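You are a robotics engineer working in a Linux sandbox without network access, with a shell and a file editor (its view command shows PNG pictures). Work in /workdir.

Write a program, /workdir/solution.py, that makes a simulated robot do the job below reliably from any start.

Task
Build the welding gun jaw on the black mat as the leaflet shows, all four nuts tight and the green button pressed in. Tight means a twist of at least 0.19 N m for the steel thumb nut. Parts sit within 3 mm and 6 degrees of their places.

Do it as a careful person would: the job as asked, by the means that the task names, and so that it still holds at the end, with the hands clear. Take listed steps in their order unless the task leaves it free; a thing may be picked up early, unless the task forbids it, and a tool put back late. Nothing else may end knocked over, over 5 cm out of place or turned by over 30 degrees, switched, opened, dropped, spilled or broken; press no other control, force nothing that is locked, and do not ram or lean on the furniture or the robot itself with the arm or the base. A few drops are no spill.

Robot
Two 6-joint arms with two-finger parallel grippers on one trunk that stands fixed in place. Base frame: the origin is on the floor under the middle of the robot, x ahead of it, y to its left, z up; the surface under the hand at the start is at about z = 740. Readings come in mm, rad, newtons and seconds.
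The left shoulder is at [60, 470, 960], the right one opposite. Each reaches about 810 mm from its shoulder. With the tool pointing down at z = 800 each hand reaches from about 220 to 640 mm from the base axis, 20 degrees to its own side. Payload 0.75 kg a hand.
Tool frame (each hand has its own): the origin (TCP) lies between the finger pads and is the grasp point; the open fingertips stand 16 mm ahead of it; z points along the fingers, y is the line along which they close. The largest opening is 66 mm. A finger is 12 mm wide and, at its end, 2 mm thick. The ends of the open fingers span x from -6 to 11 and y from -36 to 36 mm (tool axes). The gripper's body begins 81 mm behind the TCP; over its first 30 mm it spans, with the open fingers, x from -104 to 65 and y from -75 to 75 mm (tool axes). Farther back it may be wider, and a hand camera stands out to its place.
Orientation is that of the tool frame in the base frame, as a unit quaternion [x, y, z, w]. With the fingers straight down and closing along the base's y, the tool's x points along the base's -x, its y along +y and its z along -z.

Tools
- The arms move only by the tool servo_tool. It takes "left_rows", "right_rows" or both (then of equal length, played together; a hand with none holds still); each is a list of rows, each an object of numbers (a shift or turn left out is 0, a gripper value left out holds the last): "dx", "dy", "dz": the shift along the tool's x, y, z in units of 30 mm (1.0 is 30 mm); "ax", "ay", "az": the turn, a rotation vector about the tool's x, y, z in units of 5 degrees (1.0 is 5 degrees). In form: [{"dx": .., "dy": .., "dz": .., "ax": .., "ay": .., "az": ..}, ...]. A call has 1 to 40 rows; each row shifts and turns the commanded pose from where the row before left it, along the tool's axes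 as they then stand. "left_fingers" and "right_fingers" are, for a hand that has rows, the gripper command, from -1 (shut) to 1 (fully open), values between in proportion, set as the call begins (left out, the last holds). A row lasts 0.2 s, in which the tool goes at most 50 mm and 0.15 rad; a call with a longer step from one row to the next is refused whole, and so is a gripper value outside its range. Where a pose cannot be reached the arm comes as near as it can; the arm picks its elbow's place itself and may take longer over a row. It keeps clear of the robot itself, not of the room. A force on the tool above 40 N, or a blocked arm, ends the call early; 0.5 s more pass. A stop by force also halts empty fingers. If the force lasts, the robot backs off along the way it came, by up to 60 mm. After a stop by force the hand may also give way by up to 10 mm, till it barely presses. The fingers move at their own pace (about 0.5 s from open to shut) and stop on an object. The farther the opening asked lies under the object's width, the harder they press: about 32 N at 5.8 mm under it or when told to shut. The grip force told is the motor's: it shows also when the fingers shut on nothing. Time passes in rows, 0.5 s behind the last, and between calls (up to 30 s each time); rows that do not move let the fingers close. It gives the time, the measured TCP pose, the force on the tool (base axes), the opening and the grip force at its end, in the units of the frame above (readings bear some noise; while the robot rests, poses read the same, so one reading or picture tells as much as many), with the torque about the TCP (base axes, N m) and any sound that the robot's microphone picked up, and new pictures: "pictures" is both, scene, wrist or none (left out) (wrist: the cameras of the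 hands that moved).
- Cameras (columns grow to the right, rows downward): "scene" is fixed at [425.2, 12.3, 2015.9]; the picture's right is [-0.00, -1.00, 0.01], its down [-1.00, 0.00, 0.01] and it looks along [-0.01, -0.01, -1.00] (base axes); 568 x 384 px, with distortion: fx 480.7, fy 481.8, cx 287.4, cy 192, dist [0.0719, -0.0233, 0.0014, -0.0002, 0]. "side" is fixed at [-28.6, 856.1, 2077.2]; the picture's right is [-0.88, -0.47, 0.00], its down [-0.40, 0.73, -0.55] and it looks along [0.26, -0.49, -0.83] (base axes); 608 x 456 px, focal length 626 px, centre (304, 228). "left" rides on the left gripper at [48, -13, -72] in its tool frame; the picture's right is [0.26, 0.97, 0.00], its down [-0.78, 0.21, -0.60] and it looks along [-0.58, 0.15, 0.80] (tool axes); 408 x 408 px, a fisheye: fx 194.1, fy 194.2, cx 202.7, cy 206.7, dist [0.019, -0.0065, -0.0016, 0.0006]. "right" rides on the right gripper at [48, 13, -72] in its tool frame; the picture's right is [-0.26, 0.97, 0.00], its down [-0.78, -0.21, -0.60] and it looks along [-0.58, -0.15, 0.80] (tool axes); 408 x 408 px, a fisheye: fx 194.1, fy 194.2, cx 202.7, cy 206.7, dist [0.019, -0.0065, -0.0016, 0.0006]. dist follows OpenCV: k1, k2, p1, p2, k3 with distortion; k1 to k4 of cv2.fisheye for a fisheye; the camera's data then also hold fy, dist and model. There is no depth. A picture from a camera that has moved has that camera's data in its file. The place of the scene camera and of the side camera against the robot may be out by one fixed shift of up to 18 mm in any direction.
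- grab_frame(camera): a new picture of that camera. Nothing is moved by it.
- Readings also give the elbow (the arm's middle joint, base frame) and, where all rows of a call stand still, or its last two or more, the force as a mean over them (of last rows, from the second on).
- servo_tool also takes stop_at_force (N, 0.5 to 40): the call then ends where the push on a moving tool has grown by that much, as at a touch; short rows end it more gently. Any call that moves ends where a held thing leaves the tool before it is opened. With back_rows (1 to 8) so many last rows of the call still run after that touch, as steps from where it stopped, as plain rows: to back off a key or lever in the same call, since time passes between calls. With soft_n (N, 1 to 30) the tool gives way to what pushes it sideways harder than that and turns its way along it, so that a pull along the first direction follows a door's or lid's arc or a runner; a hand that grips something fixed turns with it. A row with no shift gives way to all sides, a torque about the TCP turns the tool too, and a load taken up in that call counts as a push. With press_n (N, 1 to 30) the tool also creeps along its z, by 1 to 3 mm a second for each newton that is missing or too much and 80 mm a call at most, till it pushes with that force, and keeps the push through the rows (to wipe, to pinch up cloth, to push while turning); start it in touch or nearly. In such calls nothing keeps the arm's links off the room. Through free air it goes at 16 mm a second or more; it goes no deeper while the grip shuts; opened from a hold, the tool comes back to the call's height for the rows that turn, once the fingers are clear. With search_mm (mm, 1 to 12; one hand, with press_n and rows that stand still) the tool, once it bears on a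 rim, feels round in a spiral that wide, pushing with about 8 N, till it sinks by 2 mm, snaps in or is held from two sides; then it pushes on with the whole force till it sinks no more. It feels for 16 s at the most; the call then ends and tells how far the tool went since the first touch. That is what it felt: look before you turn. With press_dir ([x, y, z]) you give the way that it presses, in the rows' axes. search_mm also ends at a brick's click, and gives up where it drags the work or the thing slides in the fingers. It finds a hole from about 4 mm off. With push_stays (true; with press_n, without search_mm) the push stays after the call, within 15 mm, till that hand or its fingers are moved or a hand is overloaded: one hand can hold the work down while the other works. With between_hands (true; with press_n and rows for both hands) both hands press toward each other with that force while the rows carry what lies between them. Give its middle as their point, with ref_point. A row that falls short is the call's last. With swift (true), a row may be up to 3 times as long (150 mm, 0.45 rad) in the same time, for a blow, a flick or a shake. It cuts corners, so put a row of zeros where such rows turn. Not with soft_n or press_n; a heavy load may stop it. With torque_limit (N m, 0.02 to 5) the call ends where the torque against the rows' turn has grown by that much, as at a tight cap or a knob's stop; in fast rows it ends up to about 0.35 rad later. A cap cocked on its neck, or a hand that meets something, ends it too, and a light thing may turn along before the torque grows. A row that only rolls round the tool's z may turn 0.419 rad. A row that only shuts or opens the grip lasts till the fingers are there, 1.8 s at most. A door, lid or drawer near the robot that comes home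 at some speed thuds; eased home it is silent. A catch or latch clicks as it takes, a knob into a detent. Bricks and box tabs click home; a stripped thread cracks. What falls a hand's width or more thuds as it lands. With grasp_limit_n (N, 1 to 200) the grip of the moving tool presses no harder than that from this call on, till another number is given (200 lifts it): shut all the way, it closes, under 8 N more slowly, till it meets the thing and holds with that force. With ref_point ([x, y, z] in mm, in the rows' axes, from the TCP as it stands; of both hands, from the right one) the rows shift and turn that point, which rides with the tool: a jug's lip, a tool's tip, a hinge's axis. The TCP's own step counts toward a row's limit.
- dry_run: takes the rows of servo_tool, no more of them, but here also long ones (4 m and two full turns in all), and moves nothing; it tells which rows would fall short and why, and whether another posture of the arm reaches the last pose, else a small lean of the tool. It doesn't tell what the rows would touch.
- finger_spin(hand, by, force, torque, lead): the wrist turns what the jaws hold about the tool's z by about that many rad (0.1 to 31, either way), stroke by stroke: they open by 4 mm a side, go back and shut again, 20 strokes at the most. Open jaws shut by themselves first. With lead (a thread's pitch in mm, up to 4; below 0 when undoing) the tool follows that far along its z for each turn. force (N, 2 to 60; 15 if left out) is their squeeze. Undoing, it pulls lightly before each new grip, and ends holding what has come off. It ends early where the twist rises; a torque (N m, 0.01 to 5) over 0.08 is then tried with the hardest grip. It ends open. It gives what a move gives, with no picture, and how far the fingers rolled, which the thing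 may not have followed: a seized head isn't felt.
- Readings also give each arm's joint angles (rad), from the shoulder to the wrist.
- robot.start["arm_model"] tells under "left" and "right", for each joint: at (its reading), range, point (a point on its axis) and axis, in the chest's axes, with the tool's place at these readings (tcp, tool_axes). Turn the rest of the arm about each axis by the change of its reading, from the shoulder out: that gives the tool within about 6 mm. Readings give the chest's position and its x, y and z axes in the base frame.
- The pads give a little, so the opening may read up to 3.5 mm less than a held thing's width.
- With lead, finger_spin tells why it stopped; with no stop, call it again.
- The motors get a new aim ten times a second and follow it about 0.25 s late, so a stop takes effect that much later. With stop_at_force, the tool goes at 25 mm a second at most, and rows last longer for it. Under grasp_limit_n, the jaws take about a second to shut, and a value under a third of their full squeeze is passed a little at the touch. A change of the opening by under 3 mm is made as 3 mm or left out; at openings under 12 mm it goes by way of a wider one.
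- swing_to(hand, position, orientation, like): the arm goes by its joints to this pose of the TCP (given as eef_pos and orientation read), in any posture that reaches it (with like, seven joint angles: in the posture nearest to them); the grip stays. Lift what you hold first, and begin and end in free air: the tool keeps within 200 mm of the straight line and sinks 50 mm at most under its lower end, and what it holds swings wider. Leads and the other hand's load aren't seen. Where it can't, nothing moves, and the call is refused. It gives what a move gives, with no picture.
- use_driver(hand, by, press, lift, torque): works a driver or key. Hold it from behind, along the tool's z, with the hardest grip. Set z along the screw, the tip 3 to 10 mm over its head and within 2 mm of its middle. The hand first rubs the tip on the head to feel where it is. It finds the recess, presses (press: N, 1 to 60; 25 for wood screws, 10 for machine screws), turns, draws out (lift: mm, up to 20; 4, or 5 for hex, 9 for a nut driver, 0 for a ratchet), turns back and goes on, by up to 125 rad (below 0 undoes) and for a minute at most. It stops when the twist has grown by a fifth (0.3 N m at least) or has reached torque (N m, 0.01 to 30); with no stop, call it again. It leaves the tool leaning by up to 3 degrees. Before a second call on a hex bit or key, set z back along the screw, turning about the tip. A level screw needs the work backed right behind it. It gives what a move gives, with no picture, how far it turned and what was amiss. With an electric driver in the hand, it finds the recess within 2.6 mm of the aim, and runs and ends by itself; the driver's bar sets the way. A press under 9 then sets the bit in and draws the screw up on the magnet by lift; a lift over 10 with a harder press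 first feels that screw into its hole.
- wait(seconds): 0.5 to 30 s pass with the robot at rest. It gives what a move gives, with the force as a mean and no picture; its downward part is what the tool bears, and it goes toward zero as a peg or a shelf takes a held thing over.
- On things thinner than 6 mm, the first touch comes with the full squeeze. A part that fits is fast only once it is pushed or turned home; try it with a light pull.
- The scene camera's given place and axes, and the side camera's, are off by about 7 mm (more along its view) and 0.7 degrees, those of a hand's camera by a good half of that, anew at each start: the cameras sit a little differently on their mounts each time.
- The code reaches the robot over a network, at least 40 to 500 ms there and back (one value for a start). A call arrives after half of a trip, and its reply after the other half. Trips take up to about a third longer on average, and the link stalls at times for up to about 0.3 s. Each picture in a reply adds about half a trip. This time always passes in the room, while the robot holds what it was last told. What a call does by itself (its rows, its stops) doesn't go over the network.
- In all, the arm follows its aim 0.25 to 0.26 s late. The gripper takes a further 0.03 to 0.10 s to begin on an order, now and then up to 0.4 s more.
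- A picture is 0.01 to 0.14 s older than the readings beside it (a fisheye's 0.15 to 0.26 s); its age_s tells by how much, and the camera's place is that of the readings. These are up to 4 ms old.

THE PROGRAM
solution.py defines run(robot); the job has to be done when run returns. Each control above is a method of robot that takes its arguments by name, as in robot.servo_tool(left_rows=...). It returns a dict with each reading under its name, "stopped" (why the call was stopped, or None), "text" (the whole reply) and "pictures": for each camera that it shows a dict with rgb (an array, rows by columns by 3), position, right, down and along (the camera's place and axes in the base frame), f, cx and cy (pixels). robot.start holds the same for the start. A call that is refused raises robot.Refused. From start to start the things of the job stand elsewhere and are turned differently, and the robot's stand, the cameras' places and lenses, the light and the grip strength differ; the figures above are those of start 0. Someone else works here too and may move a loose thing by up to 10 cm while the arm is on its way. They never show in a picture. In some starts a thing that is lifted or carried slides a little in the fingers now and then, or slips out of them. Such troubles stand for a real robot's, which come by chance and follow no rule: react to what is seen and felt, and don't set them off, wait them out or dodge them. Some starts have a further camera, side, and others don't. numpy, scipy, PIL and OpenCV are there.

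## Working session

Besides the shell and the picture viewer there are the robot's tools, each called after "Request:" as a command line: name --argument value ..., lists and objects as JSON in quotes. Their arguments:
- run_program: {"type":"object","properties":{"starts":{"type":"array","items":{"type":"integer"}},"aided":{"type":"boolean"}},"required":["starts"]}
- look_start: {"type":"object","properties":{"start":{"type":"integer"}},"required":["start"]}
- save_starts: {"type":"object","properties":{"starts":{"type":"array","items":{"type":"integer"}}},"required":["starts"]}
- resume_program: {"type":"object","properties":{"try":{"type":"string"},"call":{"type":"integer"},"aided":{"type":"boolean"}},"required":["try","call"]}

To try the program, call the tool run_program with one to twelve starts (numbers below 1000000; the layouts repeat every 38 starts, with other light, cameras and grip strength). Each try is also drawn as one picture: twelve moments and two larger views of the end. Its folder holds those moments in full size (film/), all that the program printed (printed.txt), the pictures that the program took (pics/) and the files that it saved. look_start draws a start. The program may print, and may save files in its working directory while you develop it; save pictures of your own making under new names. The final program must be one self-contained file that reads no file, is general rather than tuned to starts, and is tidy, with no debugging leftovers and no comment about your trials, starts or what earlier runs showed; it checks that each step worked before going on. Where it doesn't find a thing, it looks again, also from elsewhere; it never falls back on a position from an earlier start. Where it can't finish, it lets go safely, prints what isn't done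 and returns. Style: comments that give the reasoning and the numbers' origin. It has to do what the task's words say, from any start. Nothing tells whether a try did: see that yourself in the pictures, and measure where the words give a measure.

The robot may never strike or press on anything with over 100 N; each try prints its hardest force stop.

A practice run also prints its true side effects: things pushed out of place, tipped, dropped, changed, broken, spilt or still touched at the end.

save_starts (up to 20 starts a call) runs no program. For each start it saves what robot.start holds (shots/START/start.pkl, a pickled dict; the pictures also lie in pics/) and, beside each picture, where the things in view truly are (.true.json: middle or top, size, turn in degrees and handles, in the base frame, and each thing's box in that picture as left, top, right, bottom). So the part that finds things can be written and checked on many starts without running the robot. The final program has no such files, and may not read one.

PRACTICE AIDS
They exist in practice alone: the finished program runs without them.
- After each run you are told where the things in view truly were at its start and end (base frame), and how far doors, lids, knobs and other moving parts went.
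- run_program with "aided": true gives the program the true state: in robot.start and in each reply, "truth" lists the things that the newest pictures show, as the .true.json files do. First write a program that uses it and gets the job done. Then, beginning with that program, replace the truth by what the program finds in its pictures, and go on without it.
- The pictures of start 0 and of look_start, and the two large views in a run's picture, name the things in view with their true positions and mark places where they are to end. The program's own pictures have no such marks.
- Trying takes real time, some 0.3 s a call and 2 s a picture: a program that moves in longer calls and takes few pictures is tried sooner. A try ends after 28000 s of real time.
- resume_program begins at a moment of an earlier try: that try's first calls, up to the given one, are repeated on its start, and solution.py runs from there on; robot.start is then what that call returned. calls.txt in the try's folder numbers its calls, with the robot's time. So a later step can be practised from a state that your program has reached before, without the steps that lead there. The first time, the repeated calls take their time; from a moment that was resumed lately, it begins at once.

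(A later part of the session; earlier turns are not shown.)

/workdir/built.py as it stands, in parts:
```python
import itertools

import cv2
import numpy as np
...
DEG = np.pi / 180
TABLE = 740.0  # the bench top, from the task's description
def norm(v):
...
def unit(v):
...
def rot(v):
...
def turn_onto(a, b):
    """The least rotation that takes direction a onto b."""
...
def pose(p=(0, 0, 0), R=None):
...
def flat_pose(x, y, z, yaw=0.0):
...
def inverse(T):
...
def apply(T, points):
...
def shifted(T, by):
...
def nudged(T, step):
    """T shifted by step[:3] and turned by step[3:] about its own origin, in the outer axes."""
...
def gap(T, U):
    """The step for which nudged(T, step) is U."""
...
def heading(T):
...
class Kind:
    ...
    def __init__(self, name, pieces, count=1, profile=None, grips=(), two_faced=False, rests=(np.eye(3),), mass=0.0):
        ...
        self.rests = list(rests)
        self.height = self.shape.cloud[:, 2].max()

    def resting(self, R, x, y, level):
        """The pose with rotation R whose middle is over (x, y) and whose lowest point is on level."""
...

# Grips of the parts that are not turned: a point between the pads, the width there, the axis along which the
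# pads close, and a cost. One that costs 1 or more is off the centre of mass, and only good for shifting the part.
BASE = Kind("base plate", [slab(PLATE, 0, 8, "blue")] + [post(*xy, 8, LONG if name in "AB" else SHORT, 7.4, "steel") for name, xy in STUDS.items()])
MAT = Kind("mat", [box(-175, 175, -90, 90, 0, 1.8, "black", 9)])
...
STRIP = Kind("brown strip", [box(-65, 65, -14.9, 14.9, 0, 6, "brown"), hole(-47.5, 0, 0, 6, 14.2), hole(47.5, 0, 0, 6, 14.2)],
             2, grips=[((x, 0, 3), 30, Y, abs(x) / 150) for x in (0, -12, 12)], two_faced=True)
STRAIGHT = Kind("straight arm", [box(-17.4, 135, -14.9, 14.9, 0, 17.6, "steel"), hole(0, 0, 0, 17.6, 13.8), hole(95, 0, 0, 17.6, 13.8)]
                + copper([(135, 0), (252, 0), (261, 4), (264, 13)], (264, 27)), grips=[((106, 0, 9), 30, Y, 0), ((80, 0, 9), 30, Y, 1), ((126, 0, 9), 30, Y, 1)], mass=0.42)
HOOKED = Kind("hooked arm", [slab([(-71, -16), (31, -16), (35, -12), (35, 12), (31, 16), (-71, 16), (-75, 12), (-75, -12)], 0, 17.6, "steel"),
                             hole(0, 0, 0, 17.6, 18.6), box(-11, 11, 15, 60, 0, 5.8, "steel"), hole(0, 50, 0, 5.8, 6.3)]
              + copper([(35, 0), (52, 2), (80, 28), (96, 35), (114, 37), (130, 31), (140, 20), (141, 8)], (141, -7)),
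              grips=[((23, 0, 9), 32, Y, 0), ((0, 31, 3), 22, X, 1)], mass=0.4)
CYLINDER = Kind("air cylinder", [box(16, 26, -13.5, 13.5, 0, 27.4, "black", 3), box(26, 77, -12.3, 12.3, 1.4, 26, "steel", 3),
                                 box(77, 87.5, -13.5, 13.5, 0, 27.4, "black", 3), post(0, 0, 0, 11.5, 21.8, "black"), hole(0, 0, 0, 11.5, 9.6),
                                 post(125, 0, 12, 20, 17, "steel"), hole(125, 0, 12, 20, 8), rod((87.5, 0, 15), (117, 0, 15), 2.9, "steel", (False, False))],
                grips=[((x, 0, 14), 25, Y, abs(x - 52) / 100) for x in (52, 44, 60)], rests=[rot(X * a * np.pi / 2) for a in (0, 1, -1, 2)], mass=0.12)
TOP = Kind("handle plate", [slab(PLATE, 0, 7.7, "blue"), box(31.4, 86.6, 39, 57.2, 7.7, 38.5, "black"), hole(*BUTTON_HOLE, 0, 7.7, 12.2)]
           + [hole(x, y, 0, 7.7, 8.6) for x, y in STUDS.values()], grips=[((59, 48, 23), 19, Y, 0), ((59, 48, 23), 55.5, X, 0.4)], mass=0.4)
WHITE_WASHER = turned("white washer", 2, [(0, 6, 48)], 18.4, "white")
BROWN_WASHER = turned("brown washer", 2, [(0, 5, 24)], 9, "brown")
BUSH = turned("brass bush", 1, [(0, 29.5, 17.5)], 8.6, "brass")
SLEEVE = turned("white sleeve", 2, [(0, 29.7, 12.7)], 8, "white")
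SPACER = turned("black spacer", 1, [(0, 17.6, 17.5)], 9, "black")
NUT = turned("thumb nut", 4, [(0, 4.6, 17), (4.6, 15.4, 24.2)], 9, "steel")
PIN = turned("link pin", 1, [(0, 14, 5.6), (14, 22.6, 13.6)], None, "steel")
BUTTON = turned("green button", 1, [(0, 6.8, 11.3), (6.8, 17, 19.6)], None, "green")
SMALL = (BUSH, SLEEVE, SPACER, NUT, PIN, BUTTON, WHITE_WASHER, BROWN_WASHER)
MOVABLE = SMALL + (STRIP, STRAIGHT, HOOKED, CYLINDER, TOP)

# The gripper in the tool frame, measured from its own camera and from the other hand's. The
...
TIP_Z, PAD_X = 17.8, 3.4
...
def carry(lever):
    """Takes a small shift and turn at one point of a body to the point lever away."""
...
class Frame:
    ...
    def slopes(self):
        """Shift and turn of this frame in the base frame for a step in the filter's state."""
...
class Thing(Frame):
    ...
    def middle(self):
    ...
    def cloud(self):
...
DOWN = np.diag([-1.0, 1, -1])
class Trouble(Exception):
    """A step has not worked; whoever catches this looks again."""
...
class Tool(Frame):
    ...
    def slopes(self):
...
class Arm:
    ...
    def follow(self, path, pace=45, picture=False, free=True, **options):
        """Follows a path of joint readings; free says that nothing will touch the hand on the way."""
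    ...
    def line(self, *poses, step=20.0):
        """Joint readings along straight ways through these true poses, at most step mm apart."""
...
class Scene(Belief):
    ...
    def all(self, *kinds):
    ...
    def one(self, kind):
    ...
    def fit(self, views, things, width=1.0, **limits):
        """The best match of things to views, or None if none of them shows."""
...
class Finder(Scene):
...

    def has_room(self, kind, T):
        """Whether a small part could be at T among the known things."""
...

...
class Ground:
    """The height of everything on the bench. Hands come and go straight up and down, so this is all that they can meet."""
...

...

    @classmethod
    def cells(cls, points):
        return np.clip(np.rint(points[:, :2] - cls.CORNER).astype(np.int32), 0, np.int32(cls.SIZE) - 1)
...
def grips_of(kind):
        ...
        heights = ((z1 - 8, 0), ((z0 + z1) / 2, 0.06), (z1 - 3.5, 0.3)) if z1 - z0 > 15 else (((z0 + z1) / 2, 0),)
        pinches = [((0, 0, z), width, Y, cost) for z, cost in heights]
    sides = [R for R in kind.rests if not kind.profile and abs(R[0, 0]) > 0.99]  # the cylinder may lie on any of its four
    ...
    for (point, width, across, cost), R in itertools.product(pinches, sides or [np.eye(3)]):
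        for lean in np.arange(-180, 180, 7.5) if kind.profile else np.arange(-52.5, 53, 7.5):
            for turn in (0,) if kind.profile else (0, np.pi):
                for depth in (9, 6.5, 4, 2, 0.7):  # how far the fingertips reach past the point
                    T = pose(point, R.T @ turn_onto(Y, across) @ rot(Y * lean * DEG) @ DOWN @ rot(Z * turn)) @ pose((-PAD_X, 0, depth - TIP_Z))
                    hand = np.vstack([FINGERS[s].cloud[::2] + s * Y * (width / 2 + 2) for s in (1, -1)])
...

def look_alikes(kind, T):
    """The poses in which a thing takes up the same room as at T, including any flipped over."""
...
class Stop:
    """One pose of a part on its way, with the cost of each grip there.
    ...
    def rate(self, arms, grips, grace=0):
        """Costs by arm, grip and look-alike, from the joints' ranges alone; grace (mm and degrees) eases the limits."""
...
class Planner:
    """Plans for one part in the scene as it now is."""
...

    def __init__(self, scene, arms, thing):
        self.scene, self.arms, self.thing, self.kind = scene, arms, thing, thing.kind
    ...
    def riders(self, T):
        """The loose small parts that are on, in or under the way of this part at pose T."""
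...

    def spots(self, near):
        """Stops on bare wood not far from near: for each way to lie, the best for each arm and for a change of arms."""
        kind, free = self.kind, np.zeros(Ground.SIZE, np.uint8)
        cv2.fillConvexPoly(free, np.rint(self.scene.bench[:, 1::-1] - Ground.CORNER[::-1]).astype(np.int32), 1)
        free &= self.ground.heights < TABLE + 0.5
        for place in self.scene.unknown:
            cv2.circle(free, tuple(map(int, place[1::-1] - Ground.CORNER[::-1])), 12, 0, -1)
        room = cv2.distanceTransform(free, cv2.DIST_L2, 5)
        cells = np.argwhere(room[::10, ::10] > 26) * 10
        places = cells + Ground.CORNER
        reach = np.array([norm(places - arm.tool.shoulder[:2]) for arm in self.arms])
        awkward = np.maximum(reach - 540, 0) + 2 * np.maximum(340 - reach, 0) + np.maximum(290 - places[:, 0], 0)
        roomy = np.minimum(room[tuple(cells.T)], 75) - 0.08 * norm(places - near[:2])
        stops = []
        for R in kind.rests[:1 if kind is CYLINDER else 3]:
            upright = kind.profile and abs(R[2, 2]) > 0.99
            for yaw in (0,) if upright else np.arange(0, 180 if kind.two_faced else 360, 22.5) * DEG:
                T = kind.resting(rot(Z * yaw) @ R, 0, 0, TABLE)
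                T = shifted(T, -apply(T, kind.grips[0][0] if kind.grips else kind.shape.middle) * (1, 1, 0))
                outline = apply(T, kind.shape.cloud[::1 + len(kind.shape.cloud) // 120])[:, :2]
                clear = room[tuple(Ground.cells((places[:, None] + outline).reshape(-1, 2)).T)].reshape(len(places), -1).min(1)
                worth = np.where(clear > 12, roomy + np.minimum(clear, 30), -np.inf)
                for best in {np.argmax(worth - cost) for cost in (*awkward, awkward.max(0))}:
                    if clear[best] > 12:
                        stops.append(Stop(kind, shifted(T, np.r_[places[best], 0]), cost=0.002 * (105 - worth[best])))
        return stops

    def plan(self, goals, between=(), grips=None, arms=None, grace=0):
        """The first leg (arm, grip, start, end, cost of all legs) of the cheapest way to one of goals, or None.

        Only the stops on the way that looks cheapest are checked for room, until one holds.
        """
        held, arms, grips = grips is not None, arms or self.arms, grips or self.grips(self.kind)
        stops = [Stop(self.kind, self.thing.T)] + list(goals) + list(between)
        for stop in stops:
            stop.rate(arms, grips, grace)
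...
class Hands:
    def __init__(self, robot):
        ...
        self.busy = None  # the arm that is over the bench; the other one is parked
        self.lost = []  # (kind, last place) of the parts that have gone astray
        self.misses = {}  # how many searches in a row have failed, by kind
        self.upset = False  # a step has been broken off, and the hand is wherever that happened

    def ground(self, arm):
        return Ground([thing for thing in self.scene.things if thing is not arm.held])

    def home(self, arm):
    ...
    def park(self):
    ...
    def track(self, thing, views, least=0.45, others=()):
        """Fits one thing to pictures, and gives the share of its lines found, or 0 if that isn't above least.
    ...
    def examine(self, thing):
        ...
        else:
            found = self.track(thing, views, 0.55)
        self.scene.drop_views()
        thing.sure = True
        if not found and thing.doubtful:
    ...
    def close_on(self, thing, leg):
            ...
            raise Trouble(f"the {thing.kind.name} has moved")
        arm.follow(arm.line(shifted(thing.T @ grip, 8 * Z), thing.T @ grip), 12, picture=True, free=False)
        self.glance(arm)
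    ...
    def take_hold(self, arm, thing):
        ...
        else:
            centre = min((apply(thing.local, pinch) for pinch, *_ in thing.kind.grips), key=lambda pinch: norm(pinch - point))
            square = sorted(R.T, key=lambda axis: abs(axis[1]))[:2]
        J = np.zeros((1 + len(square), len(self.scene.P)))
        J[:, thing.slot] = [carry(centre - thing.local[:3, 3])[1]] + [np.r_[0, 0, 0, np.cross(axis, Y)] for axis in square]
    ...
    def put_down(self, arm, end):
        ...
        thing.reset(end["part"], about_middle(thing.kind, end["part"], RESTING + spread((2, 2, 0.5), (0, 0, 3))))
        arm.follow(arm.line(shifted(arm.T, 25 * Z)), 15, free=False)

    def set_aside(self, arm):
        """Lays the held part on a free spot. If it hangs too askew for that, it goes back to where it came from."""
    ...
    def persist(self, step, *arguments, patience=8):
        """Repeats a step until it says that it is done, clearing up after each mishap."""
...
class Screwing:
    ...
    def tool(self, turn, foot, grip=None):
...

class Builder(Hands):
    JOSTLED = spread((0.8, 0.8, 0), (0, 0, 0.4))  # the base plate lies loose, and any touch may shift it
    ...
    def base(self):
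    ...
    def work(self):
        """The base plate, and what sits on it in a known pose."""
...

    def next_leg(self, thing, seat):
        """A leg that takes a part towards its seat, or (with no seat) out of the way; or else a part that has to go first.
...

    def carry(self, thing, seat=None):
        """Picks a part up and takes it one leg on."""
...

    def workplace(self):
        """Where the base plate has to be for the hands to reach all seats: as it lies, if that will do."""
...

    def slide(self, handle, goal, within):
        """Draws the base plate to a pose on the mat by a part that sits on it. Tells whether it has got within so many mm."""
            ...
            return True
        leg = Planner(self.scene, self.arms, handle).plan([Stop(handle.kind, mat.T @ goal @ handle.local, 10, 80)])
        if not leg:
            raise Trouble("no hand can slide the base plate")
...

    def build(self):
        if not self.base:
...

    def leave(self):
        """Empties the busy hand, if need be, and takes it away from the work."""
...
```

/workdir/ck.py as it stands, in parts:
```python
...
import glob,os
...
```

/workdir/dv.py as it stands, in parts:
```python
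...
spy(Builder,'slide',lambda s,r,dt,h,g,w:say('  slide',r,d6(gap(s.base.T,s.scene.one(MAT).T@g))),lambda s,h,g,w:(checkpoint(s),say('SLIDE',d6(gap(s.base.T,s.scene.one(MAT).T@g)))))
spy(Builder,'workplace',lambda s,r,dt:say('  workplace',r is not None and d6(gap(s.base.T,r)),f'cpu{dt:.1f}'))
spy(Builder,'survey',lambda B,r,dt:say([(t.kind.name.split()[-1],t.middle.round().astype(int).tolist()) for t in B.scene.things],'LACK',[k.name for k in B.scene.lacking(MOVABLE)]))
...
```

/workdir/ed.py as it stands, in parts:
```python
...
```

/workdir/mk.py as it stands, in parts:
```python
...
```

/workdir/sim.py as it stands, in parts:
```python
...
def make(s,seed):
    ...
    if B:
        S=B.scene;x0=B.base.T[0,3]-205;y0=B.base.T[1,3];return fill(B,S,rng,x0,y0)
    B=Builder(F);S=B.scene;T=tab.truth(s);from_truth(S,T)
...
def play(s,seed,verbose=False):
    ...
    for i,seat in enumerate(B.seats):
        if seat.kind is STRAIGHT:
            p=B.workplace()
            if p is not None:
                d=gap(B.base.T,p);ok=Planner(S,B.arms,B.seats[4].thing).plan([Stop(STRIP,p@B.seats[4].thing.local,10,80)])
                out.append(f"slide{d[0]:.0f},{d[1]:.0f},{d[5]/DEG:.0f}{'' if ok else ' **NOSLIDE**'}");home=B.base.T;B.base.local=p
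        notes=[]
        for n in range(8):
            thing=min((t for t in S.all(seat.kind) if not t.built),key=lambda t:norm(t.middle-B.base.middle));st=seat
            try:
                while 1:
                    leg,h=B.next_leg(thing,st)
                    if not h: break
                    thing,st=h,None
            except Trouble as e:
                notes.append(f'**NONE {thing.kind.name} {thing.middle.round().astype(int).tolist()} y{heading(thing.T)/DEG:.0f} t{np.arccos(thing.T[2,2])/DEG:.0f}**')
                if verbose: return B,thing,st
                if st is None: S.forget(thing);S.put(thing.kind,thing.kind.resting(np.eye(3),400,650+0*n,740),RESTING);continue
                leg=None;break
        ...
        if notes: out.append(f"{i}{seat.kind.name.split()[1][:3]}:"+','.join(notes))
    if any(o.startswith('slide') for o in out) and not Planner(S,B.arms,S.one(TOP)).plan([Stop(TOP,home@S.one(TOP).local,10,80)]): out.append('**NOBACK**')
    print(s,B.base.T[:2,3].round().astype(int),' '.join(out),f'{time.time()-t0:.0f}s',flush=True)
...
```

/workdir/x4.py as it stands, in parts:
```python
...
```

```bash
cd /workdir && cp -r src src_bak6 && cat > e4.py <<'E'
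from ed import *
sub('a','import itertools\n','import itertools\nfrom collections import namedtuple\n')
# ---- grips
sub('c','''# Grips of the parts that are not turned: a point between the pads, the width there, the axis along which the
# pads close, and a cost. One that costs 1 or more is off the centre of mass, and only good for shifting the part.
''','''def pinch(point, width, cost=0.0, yaw=0, roll=0):
    """A grip on a part that is not turned: a point between the pads and the width there.

    The pads close along the part's y, turned by yaw and roll (degrees). A grip that costs 1 or more
    is off the centre of mass, and only good for shifting the part.
    """
    return pose(point, rot(Z * yaw * DEG) @ rot(X * roll * DEG)), width, cost


''')
sub('c','grips=[((x, 0, 3), 30, Y, abs(x) / 150) for x in (0, -12, 12)], two_faced','grips=[pinch((x, 0, 3), 30, abs(x) / 150 + (abs(x) > 20)) for x in (0, -12, 12, -57, 57)], two_faced')
sub('c',''', grips=[((106, 0, 9), 30, Y, 0), ((80, 0, 9), 30, Y, 1), ((126, 0, 9), 30, Y, 1)], mass=0.42)''',''',
                grips=[pinch((106, 0, 9), 30), pinch((80, 0, 9), 30, 1), pinch((126, 0, 9), 30, 1)], mass=0.42)''')
sub('c','grips=[((23, 0, 9), 32, Y, 0), ((0, 31, 3), 22, X, 1)]','grips=[pinch((23, 0, 9), 32), pinch((0, 31, 3), 22, 1, yaw=90)]')
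sub('c','''                grips=[((x, 0, 14), 25, Y, abs(x - 52) / 100) for x in (52, 44, 60)], rests=[rot(X * a * np.pi / 2) for a in (0, 1, -1, 2)], mass=0.12)''',
'''                # It may lie on any of its four sides. Held by the round rod, it can be rolled from one to the next.
                grips=[pinch((x, 0, 13.7), 25, abs(x - 52) / 100, roll=roll) for x in (52, 44, 60) for roll in (0, 90, 180, 270)]
                + [pinch((99, 0, 15), 5.8, 1.2, roll=roll) for roll in (45, 135, 225, 315)] + [pinch((0, 0, 6), 21.8, 1.2, yaw) for yaw in (-30, 30)],
                rests=[rot(X * a * np.pi / 2) for a in (0, 1, -1, 2)], mass=0.12)''')
sub('c','grips=[((59, 48, 23), 19, Y, 0), ((59, 48, 23), 55.5, X, 0.4)]','grips=[pinch((59, 48, 23), 19), pinch((59, 48, 23), 55.5, 0.4, yaw=90)]')
sub('c','''SMALL = (BUSH, SLEEVE, SPACER, NUT, PIN, BUTTON, WHITE_WASHER, BROWN_WASHER)
MOVABLE = SMALL + (STRIP, STRAIGHT, HOOKED, CYLINDER, TOP)''','''SMALL = (BUSH, SLEEVE, SPACER, NUT, PIN, BUTTON, WHITE_WASHER, BROWN_WASHER)
LARGE = (STRIP, STRAIGHT, HOOKED, CYLINDER, TOP)
MOVABLE = SMALL + LARGE''')
sub('c','''        self.height = self.shape.cloud[:, 2].max()
''','''        self.height = self.shape.cloud[:, 2].max()
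        self.centre = grips[0][0][:3, 3] if grips else self.shape.middle  # of its mass
''')
between('h','''        pinches = [((0, 0, z), width, Y, cost)''','''        for lean in np.arange(-180''','''        pinches = [pinch(Z * z, width, cost) for z, cost in heights]
    found = []
    for place, width, cost in pinches:
''')
sub('h','T = pose(point, R.T @ turn_onto(Y, across) @ rot(Y * lean * DEG) @ DOWN @ rot(Z * turn)) @ pose((-PAD_X, 0, depth - TIP_Z))','T = place @ pose(R=rot(Y * lean * DEG) @ DOWN @ rot(Z * turn)) @ pose((-PAD_X, 0, depth - TIP_Z))')
# ---- planner
between('h','''    def __init__(self, scene, arms, thing):''','''    @classmethod
    def grips''','''    def __init__(self, scene, arms, thing, stuck=()):
        """stuck: what has to count as fixed, besides the large things and the work."""
        self.scene, self.arms, self.thing, self.kind = scene, arms, thing, thing.kind
        others = [other for other in scene.things if other is not thing and other not in stuck]
        self.loose = [other for other in others if other.kind in SMALL and not other.built]
        self.ground, self.fixed = Ground([*others, *stuck]), Ground([*(other for other in others if other not in self.loose), *stuck])

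''')
between('h','''    def spots(self, near):''','''    def plan(self, goals''','''    def spots(self, near):
        """Stops on the bench not far from near: for each way to lie, the best for each arm and for a change of arms.

        A small part goes on bare wood, where it shows well. If room is short, a large one may lie partly on the mat or jut over the edge.
        """
        kind, small = self.kind, self.kind in SMALL
        bench = cv2.fillConvexPoly(np.zeros(Ground.SIZE, np.uint8), np.rint(self.scene.bench[:, 1::-1] - Ground.CORNER[::-1]).astype(np.int32), 1)
        inland, wood, level = (cv2.distanceTransform(np.uint8(area), cv2.DIST_L2, 5) for area in (
            bench, self.ground.heights < TABLE + 0.5, self.ground.heights < TABLE + 3))
        wood = np.minimum(wood, inland)
        room = wood if small else level
        cells = np.argwhere((np.minimum(room, inland - 20 * (not small)) > 26)[::10, ::10]) * 10
        places = cells + Ground.CORNER
        reach = np.array([norm(places - arm.tool.shoulder[:2]) for arm in self.arms])
        awkward = np.maximum(reach - 540, 0) + 2 * np.maximum(340 - reach, 0) + np.maximum(290 - places[:, 0], 0)
        roomy = np.minimum(wood[tuple(cells.T)], 75) - 0.08 * norm(places - near[:2])
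        # The cylinder is laid on its foot, or on the side that it lies on or the next.
        rests = [R for k, R in enumerate(kind.rests) if k == 0 or R[2] @ self.thing.T[2, :3] > 0.9 or self.thing.T[2, 2] < -0.9] if kind is CYLINDER else kind.rests[:3]
        stops = []
        for R in rests:
            upright = kind.profile and abs(R[2, 2]) > 0.99
            for yaw in (0,) if upright else np.arange(0, 180 if kind.two_faced else 360, 22.5) * DEG:
                T = kind.resting(rot(Z * yaw) @ R, 0, 0, TABLE)
                T = shifted(T, -apply(T, kind.centre) * (1, 1, 0))
                outline = apply(T, kind.shape.cloud[::1 + len(kind.shape.cloud) // 150])[:, :2]
                under = tuple(np.moveaxis(Ground.cells((places[:, None] + outline).reshape(-1, 2)).reshape(len(places), -1, 2), -1, 0))
                clear = room[under].min(1)
                worth = np.where(clear > 12, roomy + np.minimum(clear, 30) - 40 * (wood[under] == 0).mean(1), -np.inf)
                for best in {np.argmax(worth - cost) for cost in (*awkward, awkward.max(0))}:
                    if clear[best] > 12:
                        lies = self.ground.under(places[best] + outline, 0).max() - TABLE
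                        stops.append(Stop(kind, shifted(T, np.r_[places[best], lies]), cost=0.002 * (105 - worth[best])))
        return stops

''')
sub('h','''    def spots(self, near):''','''    def can_lift(self, grace):
        return self.plan([Stop(self.kind, self.thing.T)], grace=grace) is not None

    def spots(self, near):''')
sub('h','''def look_alikes(kind, T):''','''def along_pads(T):
    """The way up from a grip along the pads' faces; it is plumb unless the closing axis slopes."""
    return unit(Z - T[2, 1] * T[:3, 1])


def look_alikes(kind, T):''')
# ---- hands
sub('i','''        else:
            found = self.track(thing, views, 0.55)
''','''        else:
            if thing.kind is CYLINDER:
                self.scene.turn_about(thing)
            found = self.track(thing, views, 0.55)
''')
sub('g','''    def has_room(self, kind, T):''','''    def turn_about(self, thing):
        """Settles on which side and which way round a thing with a square body lies; only its ends tell."""
        def share(T):
            thing.local = T
            match = self.fit(self.views, [thing], least=3)
            return match.share() if match else 0

        centre = pose(thing.kind.centre)
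        thing.local = max([thing.local @ centre @ pose(R=R @ rot(Z * turn)) @ inverse(centre) for R in thing.kind.rests for turn in (0, np.pi)], key=share)

    def has_room(self, kind, T):''')
sub('i','arm.follow(arm.line(shifted(thing.T @ grip, 8 * Z), thing.T @ grip), 12','arm.follow(arm.line(shifted(thing.T @ grip, 10 * along_pads(thing.T @ grip)), thing.T @ grip), 12')
sub('i','''        arm.follow(arm.line(shifted(arm.T, 25 * Z)), 15, free=False)

    def set_aside''','''        arm.follow(arm.line(shifted(arm.T, 25 * along_pads(arm.T))), 15, free=False)

    def set_aside''')
sub('i','''            centre = min((apply(thing.local, pinch) for pinch, *_ in thing.kind.grips), key=lambda pinch: norm(pinch - point))
            square = sorted(R.T, key=lambda axis: abs(axis[1]))[:2]
''','''            place = min((thing.local @ place for place, *_ in thing.kind.grips), key=lambda T: norm(T[:3, 3] - point) - 200 * abs(T[1, 1]))
            centre, square = place[:3, 3], [place[:3, 0], place[:3, 2]]
''')
# ---- builder
between('j','''    def next_leg(self, thing, seat):''','''    def carry(self''','''    def next_leg(self, thing, seat, stuck=()):
        """A leg that takes a part towards its seat, or (with no seat) out of the way; or else a part that has to go first.

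        Parts go by way of the bench where they have to be turned over or change hands.
        """
        planner = Planner(self.scene, self.arms, thing, stuck)
        goals = [self.seat_stop(seat)] if seat else planner.spots(thing.middle)
        hindrances = [rider for T in [thing.T] + [goal.T for goal in goals[:1]] for rider in planner.riders(T)] if thing.kind in LARGE else []
        leg, spots = None, []
        for grace in () if hindrances else (0, 1.5, 3):
            leg = planner.plan(goals, spots, grace=grace)
            if seat and not spots and (not leg or leg["cost"] > 2.3):
                spots = planner.spots((thing.middle + self.base.middle) / 2)
                leg = planner.plan(goals, spots, grace=grace)
            if leg:
                hindrances = sorted(leg["start"]["blockers"] | leg["end"]["blockers"] if seat else (), key=lambda other: norm(other.middle - thing.middle))
                break
        if hindrances and not Planner(self.scene, self.arms, hindrances[0]).can_lift(3):
            return self.next_leg(thing, seat, (*stuck, hindrances[0]))
        if seat and not leg and not hindrances:  # a large neighbour may leave the fingers no room
            hindrances = [other for other in self.scene.all(*LARGE) if other is not thing and not other.built
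                          and norm(other.cloud - apply(thing.T, thing.kind.centre)).min() < 40]
        if not leg and not hindrances:
            raise Trouble(f"there is no way to move the {thing.kind.name}")
        return leg, next(iter(hindrances), None)

''')
between('j','''    def workplace(self):''','''    def slide(self''','''    def slide_leg(self, handle, goal):
        planner = Planner(self.scene, self.arms, handle)
        legs = (planner.plan([Stop(handle.kind, goal @ handle.local, 10, 80)], grace=grace) for grace in (0, 1.5))
        return next(filter(None, legs), None)

    def outlook(self, place):
        """What will stand where, with 5 mm to spare, once the base plate has been slid to a place and the jaw is built on it."""
        way = [Ghost(BASE.shape, nudged(self.base.T, share * gap(self.base.T, place))) for share in (0.25, 0.5, 0.75, 1)]
        return way + [Ghost(seat.kind.shape, place @ shifted(seat.T, 5 * Z)) for seat in self.seats if seat.kind in LARGE or seat.kind is NUT]

    def workplace(self, handle):
        """Where the base plate has to be for the hands to reach all seats: as it lies, if that will do."""
        large = [seat for seat in self.seats if seat.kind in (STRAIGHT, HOOKED, CYLINDER, TOP)]

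        def efforts(base):
            stops = [self.seat_stop(seat, base) for seat in large]
            for stop, seat in zip(stops, large):
                stop.rate(self.arms, Planner.grips(seat.kind))
            return np.array([stop.best.min() for stop in stops])

        if efforts(self.base.T).max() < 1.4:
            return self.base.T
        ground = Ground([thing for thing in self.scene.things if thing is not self.base and not thing.built and thing.kind not in SMALL])
        loose = Ground([thing for thing in self.scene.all(*SMALL) if not thing.built])
        places = []
        for x, y, turn in itertools.product(range(-45, 136, 15), (0, -15, -30, -45), (-12, 0, 12)):
            T = self.base.T @ flat_pose(x + 60, y + 50, 0, turn * DEG) @ pose((-60, -50, 0))
            taken = np.vstack([apply(ghost.T, ghost.shape.cloud[::4]) for ghost in self.outlook(T)])
            if ground.under(taken, 7).max() < TABLE + 4:
                # Each mm that the plate hangs over the mat's edge (25 mm off at the left and the front) counts extra.
                cost = efforts(T).sum() + 0.003 * np.hypot(x, y) + 0.01 * (abs(turn) + max(-x - 25, 0) + max(-y - 25, 0))
                places.append((cost + 0.3 * (loose.under(taken, 5).max() > TABLE + 4), T))
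        places.sort(key=lambda entry: entry[0])
        return next((T for cost, T in places[:30] if cost < np.inf and self.slide_leg(handle, T)), self.base.T)

    def make_room(self, place):
        """Clears away one small part that the work will bury or shield from the hands. Tells whether there was none."""
        ghosts = self.outlook(place)
        coming = Ground(ghosts)
        for thing in self.scene.all(*SMALL):
            if not thing.built and norm(thing.middle - place[:3, 3]) < 350 and Planner(self.scene, self.arms, thing).can_lift(3):
                if coming.under(thing.cloud, 5).max() > TABLE + 4 or not Planner(self.scene, self.arms, thing, ghosts).can_lift(0):
                    self.carry(thing)
                    return False
        return True

''')
sub('j','''        leg = Planner(self.scene, self.arms, handle).plan([Stop(handle.kind, mat.T @ goal @ handle.local, 10, 80)])
''','''        leg = self.slide_leg(handle, mat.T @ goal)
''')
sub('j','''class Builder(Hands):''','''Ghost = namedtuple("Ghost", "shape T")  # something that is yet to come


class Builder(Hands):''')
between('j','''    def build(self):''','''    def leave(self):''','''    def attempt(self, step, *arguments, patience=3):
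        """A step that helps, but without which the job may still succeed."""
        try:
            self.persist(step, *arguments, patience=patience)
        except Trouble as trouble:
            print("Going on although", trouble)

    def build(self):
        if not self.base:
            self.persist(self.survey, patience=3)
            self.persist(self.take_stock)
        for before, seat in zip([None] + self.seats, self.seats):
            # The first strip is the first part by which a hand can both draw and turn the plate.
            if seat.kind is STRAIGHT and not seat.thing:
                place = self.workplace(before.thing)
                self.attempt(self.make_room, place)
                self.attempt(self.slide, before.thing, inverse(self.scene.one(MAT).T) @ place, 6)
            # A nut eases off a little while the others draw the plate down, so all get a second turn.
            if seat.kind is BUTTON and not seat.thing:
                for other in self.seats:
                    if other.kind is NUT:
                        self.attempt(self.tighten, other)
            if not seat.done:
                self.persist(self.work_at, seat)
        self.persist(self.slide, self.scene.one(TOP), self.found_at, 2.3, patience=2)

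''')
sub('j','''        self.lost = []
        try:
            self.persist(lambda: self.park() or True, patience=3)
        except Trouble as trouble:
            print("The hand could not be parked:", trouble)
''','''        self.lost = []
        self.attempt(lambda: self.park() or True)
''')
# sim
between('sim.py','''        if seat.kind is STRAIGHT:''','''        notes=[]''','''        if seat.kind is STRAIGHT:
            p=B.workplace(B.seats[4].thing)
            def _carry(thing):
                try: leg,h=B.next_leg(thing,None)
                except Trouble: out.append('**NOROOM**');raise
                out.append(f'room:{thing.kind.name.split()[1]}');thing.local=shifted(leg['end']['part'],rng.normal(size=3)*(3,3,.5))
            B.carry=_carry
            try:
                for _ in range(9):
                    if B.make_room(p): break
            except Trouble: pass
            del B.carry
            d=gap(B.base.T,p)
            if norm(d)>1e-3:
                ok=B.slide_leg(B.seats[4].thing,p)
                out.append(f"slide{d[0]:.0f},{d[1]:.0f},{d[5]/DEG:.0f}{ok['arm'].side[0] if ok else ' **NOSLIDE**'}");home=B.base.T;B.base.local=p
''')
sub('sim.py',"not Planner(S,B.arms,S.one(TOP)).plan([Stop(TOP,home@S.one(TOP).local,10,80)])","not B.slide_leg(S.one(TOP),home)")
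sub('sim.py',"        S=B.scene;x0=B.base.T[0,3]-205","        if s==31: c=B.scene.one(CYLINDER);c.local=CYLINDER.resting(rot(Z*heading(c.T)),*c.middle[:2],740)\n        S=B.scene;x0=B.base.T[0,3]-205")
sub('x4.py',"spy(Builder,'workplace',lambda s,r,dt:say('  workplace',r is not None and d6(gap(s.base.T,r)),f'cpu{dt:.1f}'))","spy(Builder,'workplace',lambda s,r,dt,h:say('  workplace',d6(gap(s.base.T,r)),f'cpu{dt:.1f}'))\nspy(Builder,'make_room',lambda s,r,dt,p:say('  make_room',r,f'cpu{dt:.1f}'))")
E
python3 e4.py && grep -n "grips\[0\]" src/*; python3 mk.py dv.py x4.py && (python3 sim.py 2 0 4 7 9 12 14 16 18 20 22 24 30 33 > o1.txt 2>&1 & python3 sim.py 2 2 5 8 11 13 15 17 19 21 23 29 31 > o2.txt 2>&1; wait); cat o1.txt o2.txt
```

```text
built
Traceback (most recent call last):
  File "/workdir/sim.py", line 93, in <module>
    for s in map(int,sys.argv[2:]): play(s,int(sys.argv[1]))
                                    ~~~~^^^^^^^^^^^^^^^^^^^^
  File "/workdir/sim.py", line 45, in play
    p=B.workplace(B.seats[4].thing)
  File "all", line 3042, in g
TypeError: <lambda>() takes 3 positional arguments but 4 were given
Traceback (most recent call last):
  File "/workdir/sim.py", line 93, in <module>
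    for s in map(int,sys.argv[2:]): play(s,int(sys.argv[1]))
                                    ~~~~^^^^^^^^^^^^^^^^^^^^
  File "/workdir/sim.py", line 45, in play
    p=B.workplace(B.seats[4].thing)
  File "all", line 3042, in g
TypeError: <lambda>() takes 3 positional arguments but 4 were given
Traceback (most recent call last):
  File "/workdir/e4.py", line 261, in <module>
    sub('x4.py',"spy(Builder,'workplace',lambda s,r,dt:say('  workplace',r is not None and d6(gap(s.base.T,r)),f'cpu{dt:.1f}'))","spy(Builder,'workplace',lambda s,r,dt,h:say('  workplace',d6(gap(s.base.T,r)),f'cpu{dt:.1f}'))\nspy(Builder,'make_room',lambda s,r,dt,p:say('  make_room',r,f'cpu{dt:.1f}'))")
    ~~~^^^^^^^^^^^^^^^^^^^^^^^^^^^^^^^^^^^^^^^^^^^^^^^^^^^^^^^^^^^^^^^^^^^^^^^^^^^^^^^^^^^^^^^^^^^^^^^^^^^^^^^^^^^^^^^^^^^^^^^^^^^^^^^^^^^^^^^^^^^^^^^^^^^^^^^^^^^^^^^^^^^^^^^^^^^^^^^^^^^^^^^^^^^^^^^^^^^^^^^^^^^^^^^^^^^^^^^^^^^^^^^^^^^^^^^^^^^^^^^^^^^^^^^^^^^^^^^^^^^^^^^^^^^^^^^^^^^^^^^^^^^^^^^^^^^^^^^^^
  File "/workdir/ed.py", line 3, in sub
    s=open(p).read();assert s.count(a)>=1,(p,a);assert n==0 or s.count(a)==1,('many',p,a);open(p,'w').write(s.replace(a,b))
                            ^^^^^^^^^^^^^
AssertionError: ('x4.py', "spy(Builder,'workplace',lambda s,r,dt:say('  workplace',r is not None and d6(gap(s.base.T,r)),f'cpu{dt:.1f}'))")
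```

```bash
cd /workdir && grep -l "spy(Builder,'workplace'" *.py; python3 - <<'E'
from ed import *
sub('dv.py',"spy(Builder,'workplace',lambda s,r,dt:say('  workplace',r is not None and d6(gap(s.base.T,r)),f'cpu{dt:.1f}'))","spy(Builder,'workplace',lambda s,r,dt,h:say('  workplace',d6(gap(s.base.T,r)),f'cpu{dt:.1f}'))\nspy(Builder,'make_room',lambda s,r,dt,p:say('  make_room',r,f'cpu{dt:.1f}'))")
E
grep -n "grips\[0\]" src/*; python3 mk.py dv.py x4.py && (python3 sim.py 2 0 4 7 9 12 14 16 18 20 22 24 30 33 > o1.txt 2>&1 & python3 sim.py 2 2 5 8 11 13 15 17 19 21 23 29 31 > o2.txt 2>&1; wait); cat o1.txt o2.txt
```

```text
dv.py
e4.py
solution.py
src/c_parts.py:27:        self.centre = grips[0][0][:3, 3] if grips else self.shape.middle  # of its mass
built
0 [487   2] 0bus:via,r37 3was:l45g1.5 4str:r37 room:nut room:button slide-17,-66,-12r 6arm:via 7was:via 10spa:l45 11pin:via 15nut:via,r37,arc97 17nut:via 18nut:l38,arc38 19but:via 36s
4 [491 -42] 0bus:via 3was:l45g1.5 4str:r37 slide-16,-111,-12r 6arm:clear nut,via 7was:via 10spa:via 11pin:via 14was:l53 15nut:via,r37 16nut:via 17nut:via 18nut:via,arc67 19but:via 27s
7 [450 175] 4str:via slide-56,3,12l 5arm:clear nut 8str:via 9cyl:via 11pin:via,l38 12pla:viag1.5 15nut:via,via,l37 17nut:arc67 22s
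9 [454 -81] 0bus:via 2sle:l38 3was:viag1.5,r22g1.5 4str:r37 slide-58,-146,12r 6arm:via 7was:via 10spa:via 11pin:via 14was:viag1.5 16nut:via 17nut:via,r37 18nut:via,arc97 19but:via 30s
12 [510 216] 0bus:via,l37 4str:via,via room:nut 5arm:clear nut 6arm:l22g3 8str:via 9cyl:via 12pla:via 17nut:arc38 18nut:via,l37 28s
14 [455 174] 0bus:l53 4str:via 6arm:via 8str:via 9cyl:via 12pla:via 15nut:via,l37 17nut:arc60 19but:via,l38 22s
16 [405 211] 4str:via 6arm:clear nut,clear spacer 8str:via 9cyl:via 12pla:via 19but:via,l38 24s
18 [400 119] 6arm:via 9cyl:via 17nut:arc105 8s
20 [359 121] 6arm:via 9cyl:via 19but:via,l38 14s
22 [404 178] 0bus:l38 4str:via 6arm:via 9cyl:via 12pla:via 17nut:arc105 13s
24 [428 -55] 0bus:l37 3was:l37 room:nut slide-31,-120,0r 6arm:via 7was:via 10spa:l37 11pin:via 14was:l45 15nut:l38 16nut:via 17nut:via,r37 18nut:l37,arc97 19but:via 29s
30 [406  18] 3was:via 6arm:clear nut,via 7was:l38 11pin:via 18nut:arc105 12s
33 [409  71] 6arm:via 9cyl:via 11pin:l38 17nut:via,r37 18nut:l37 12s
2 [405  70] 1sle:via 2sle:l38 6arm:via 16nut:via,r37 19s
5 [406 123] 0bus:via,l38 4str:r22g3 room:button 8str:via 9cyl:via 17nut:arc105 17s
8 [402 122] 6arm:via 9cyl:via 17nut:arc105 19but:via,l38 12s
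11 [455 200] 4str:via room:nut slide-45,30,0l 8str:via 9cyl:via 12pla:via 17nut:arc82 19s
13 [454 214] 2sle:via,l37 4str:via room:nut 8str:via 9cyl:via 12pla:via 16nut:via,l37 17nut:arc105 24s
15 [457 174] 4str:via 8str:via 9cyl:via 12pla:via 17nut:via,l38,arc60 18nut:via,l37 20s
17 [455 167] 1sle:via 2sle:l37 4str:via 8str:via 9cyl:via 12pla:via 17nut:arc52 20s
19 [507 219] 0bus:l45 1sle:via 2sle:l37 4str:via 6arm:l22g1.5 8str:via 9cyl:via 10spa:l37 12pla:via 17nut:arc45 22s
21 [455 123] 1sle:via,l38 4str:via room:nut 6arm:clear nut,via 9cyl:via 12pla:via 15nut:l45 17nut:arc82 26s
23 [454  71] room:nut 6arm:via 9cyl:via,l45 11pin:via 17nut:**NONE thumb nut [630, 159, 752] y113 t90**,arc105 18nut:via,l38,arc105 19s
29 [495 -84] 0bus:via 3was:via room:button room:button room:button room:button room:button room:button room:button slide-15,-105,0r 6arm:via 7was:via 10spa:**NONE black spacer [691, 110, 748] y-0 t0** 12pla:via 13was:l38 14was:viag1.5 15nut:via,r37 16nut:via 17nut:via 18nut:via,arc75 19but:via,via 44s
31 [490 -75] 2sle:via 3was:via,via,via slide-16,-96,-12r 5arm:clear nut 6arm:via 7was:via 14was:viag1.5 16nut:**NONE thumb nut [604, 92, 752] y-96 t93** 17nut:via 18nut:via,arc82 19but:via 41s
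```

```bash
cd /workdir && (python3 t33.py 2 29 > o1.txt 2>&1 & python3 t33.py 2 31 23 > o2.txt 2>&1; wait); cat o1.txt o2.txt; python3 - <<'E'
from t46 import *
ims=[draw(make(s,2)[0],str(s)) for s in (29,31,12,19)]
cv2.imwrite('v/a.png',np.vstack([np.hstack(ims[k:k+2]) for k in range(0,len(ims),2)]))
E
```

```text
29 WHY black spacer [691. 110. 748.] tilt 0 yaw 0 base [495. -84.]
  start finite by arm [36  0] of 720
     0 [(3.0, 45, [676, 107, 755]), (6.9, 53, [674, 103, 752]), (7.7, 53, [675, 103, 751])]
  goal finite by arm [  0 360] of 720
     1 [(-1.3, 30, [608, -93, 781]), (-0.3, 22, [605, -93, 780]), (-0.2, 30, [609, -93, 779])]
31 WHY thumb nut [604.  92. 752.] tilt 93 yaw -96 base [490. -75.]
  start finite by arm [80  0] of 240
     0 [(8.5, 22, [585, 102, 750]), (9.1, 22, [586, 102, 749]), (9.3, 22, [586, 102, 749])]
  goal finite by arm [ 9 85] of 240
     0 [(-12.9, 53, [480, -158, 808]), (-12.6, 60, [460, -176, 807]), (-12.6, 60, [460, -176, 807])]
     1 [(-16.5, 0, [459, -164, 811]), (-16.5, 0, [461, -159, 811]), (-16.5, 0, [461, -159, 811])]
23 WHY thumb nut [630. 159. 752.] tilt 90 yaw 113 base [454.  71.]
  start finite by arm [80  0] of 240
     0 [(7.8, 39, [615, 160, 751]), (7.8, 39, [615, 160, 751]), (8.2, 46, [615, 159, 750])]
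  goal finite by arm [50 80] of 240
     0 [(-14.0, 38, [520, -45, 803]), (-13.6, 38, [496, 47, 838]), (-13.5, 45, [501, -62, 803])]
     1 [(-16.2, 7, [486, -49, 805]), (-16.2, 7, [486, -49, 805]), (-16.2, 7, [490, -46, 805])]
```

View /workdir/v/a.png

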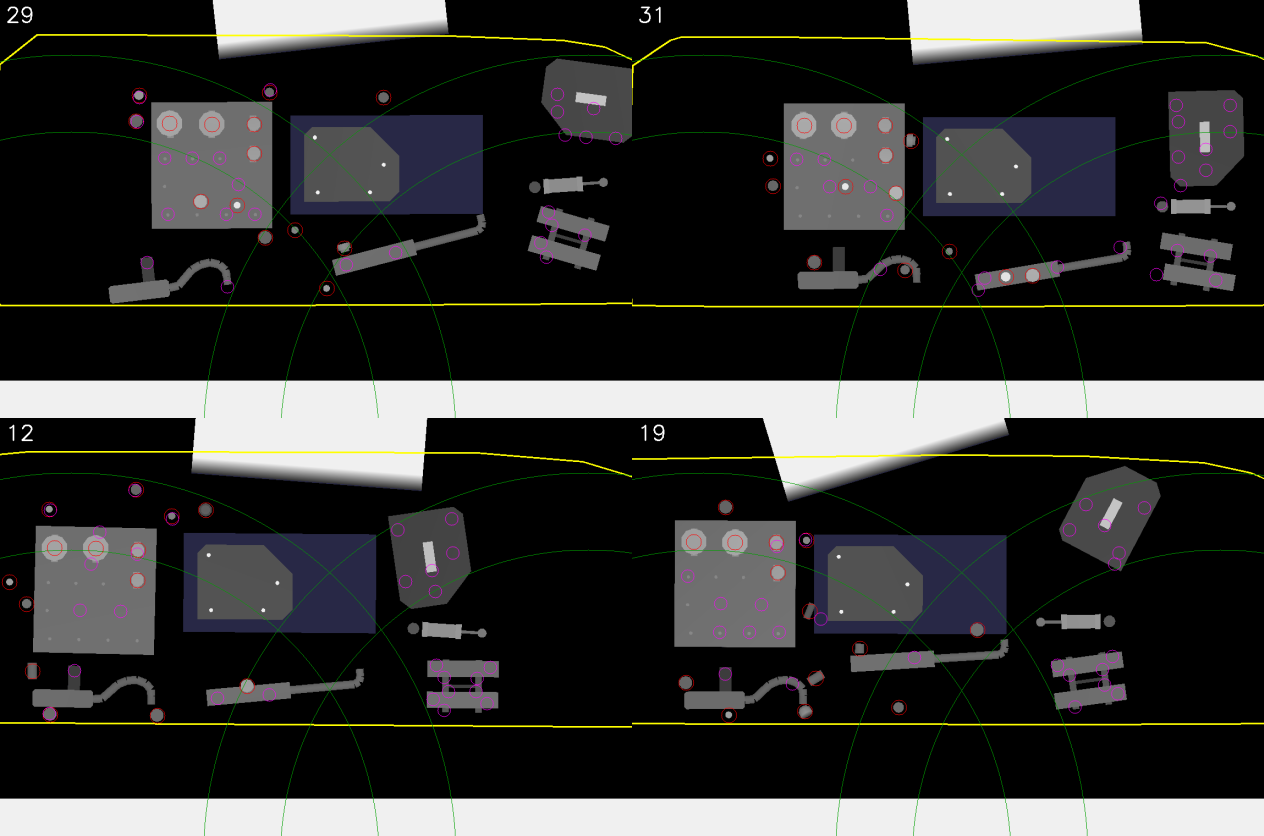

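```bash
cd /workdir; python3 - <<'E'
import pickle,glob,numpy as np
qs=[];er=[]
for f in glob.glob('runs/0[2-4]*/moves.pkl'):
    for m in pickle.load(open(f,'rb')):
        if m['free']: qs.append(np.degrees(m['path'][-1]));er.append(np.degrees(m['q']-m['path'][-1]))
qs=np.array(qs);er=np.array(er);print(len(qs))
for lo,hi in ((0,30.5),(30.5,32),(32,35),(35,40),(40,50),(50,180)):
    k=(qs[:,2]>=lo)&(qs[:,2]<hi);print(lo,hi,k.sum(),k.any() and (np.percentile(abs(er[k]),90,axis=0).round(2),abs(er[k]).max(0).round(2)))
for lo,hi in ((60,64),(64,66),(66,68),(68,80)):
    k=(qs[:,1]>=lo)&(qs[:,1]<hi);print('q2',lo,hi,k.sum(),k.any() and (np.percentile(abs(er[k]),90,axis=0).round(2),abs(er[k]).max(0).round(2)))
E
```

```text
5669
0 30.5 37 (array([0.18, 1.14, 2.45, 0.28, 1.59, 0.38]), array([0.29, 2.92, 5.3 , 0.44, 2.55, 0.78]))
30.5 32 60 (array([0.18, 0.84, 1.31, 0.28, 0.89, 0.34]), array([0.37, 2.3 , 3.04, 0.58, 1.54, 0.69]))
32 35 109 (array([0.17, 0.65, 1.29, 0.28, 0.79, 0.34]), array([0.26, 1.63, 1.62, 0.46, 1.16, 0.61]))
35 40 114 (array([0.11, 0.6 , 1.15, 0.22, 0.68, 0.31]), array([0.25, 0.91, 2.  , 0.41, 1.35, 0.67]))
40 50 240 (array([0.19, 0.54, 0.9 , 0.28, 0.62, 0.37]), array([0.4 , 1.24, 1.89, 0.55, 1.08, 0.83]))
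50 180 5109 (array([0.23, 0.38, 0.49, 0.29, 0.44, 0.49]), array([ 2.49,  8.92,  6.93,  2.28, 13.12,  1.77]))
q2 60 64 178 (array([0.14, 0.6 , 1.25, 0.28, 0.74, 0.35]), array([0.25, 2.02, 3.73, 0.58, 1.86, 0.83]))
q2 64 66 10 (array([0.11, 0.48, 1.07, 0.22, 0.64, 0.29]), array([0.15, 0.7 , 1.17, 0.28, 0.65, 0.36]))
q2 66 68 12 (array([0.14, 0.42, 1.09, 0.27, 0.63, 0.42]), array([0.18, 0.63, 1.29, 0.35, 0.79, 0.53]))
q2 68 80 5 (array([0.26, 1.01, 1.53, 0.41, 1.07, 0.33]), array([0.29, 1.07, 1.64, 0.44, 1.11, 0.34]))
```

```bash
cd /workdir && cat > t49.py <<'E'
from sim import *
for s in map(int,sys.argv[1:]):
    B,_=make(s,2);large=[x for x in B.seats if x.kind in (STRAIGHT,HOOKED,CYLINDER,TOP)]
    for x,y,turn in ((0,0,0),(0,-15,0),(0,-30,0),(0,-45,0),(-15,0,0),(-30,0,0),(-15,-15,0),(0,0,-12),(0,0,12),(-15,-15,-12)):
        T=B.base.T@flat_pose(x+60,y+50,0,turn*DEG)@pose((-60,-50,0));st=[B.seat_stop(q,T) for q in large]
        for a,q in zip(st,large): a.rate(B.arms,Planner.grips(q.kind))
        G=Ground([t for t in B.scene.things if t is not B.base and t.kind not in SMALL]);taken=np.vstack([apply(g.T,g.shape.cloud[::4]) for g in B.outlook(T)]);h=G.under(taken,7)
        print(s,x,y,turn,np.array([a.best.min() for a in st]),'free' if h.max()<744 else taken[h.argmax()].round())
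E
python3 t49.py 12 19
```

```text
12 0 0 0 [0.13 0.89 0.93 0.11] free
12 0 -15 0 [0.1  0.57 0.41 0.09] free
12 0 -30 0 [0.07 0.36 0.25 0.06] free
12 0 -45 0 [0.05 0.26 0.17 0.04] free
12 -15 0 0 [0.11 0.61 0.63 0.09] free
12 -30 0 0 [0.08 0.44 0.45 0.08] free
12 -15 -15 0 [0.07 0.39 0.36 0.07] free
12 0 0 -12 [0.09 0.94  inf 0.1 ] free
12 0 0 12 [0.15 0.85 0.36 0.12] free
12 -15 -15 -12 [0.06 0.32  inf 0.07] free
19 0 0 0 [0.11 0.64 0.63 0.1 ] free
19 0 -15 0 [0.08 0.43 0.36 0.08] free
19 0 -30 0 [0.06 0.32 0.21 0.05] free
19 0 -45 0 [0.05 0.22 0.15 0.04] free
19 -15 0 0 [0.09 0.56 0.58 0.09] free
19 -30 0 0 [0.07 0.39 0.39 0.07] free
19 -15 -15 0 [0.06 0.35 0.27 0.06] free
19 0 0 -12 [0.08 0.64  inf 0.09] free
19 0 0 12 [0.14 0.63 0.33 0.11] free
19 -15 -15 -12 [0.05 0.26  inf 0.06] free
```

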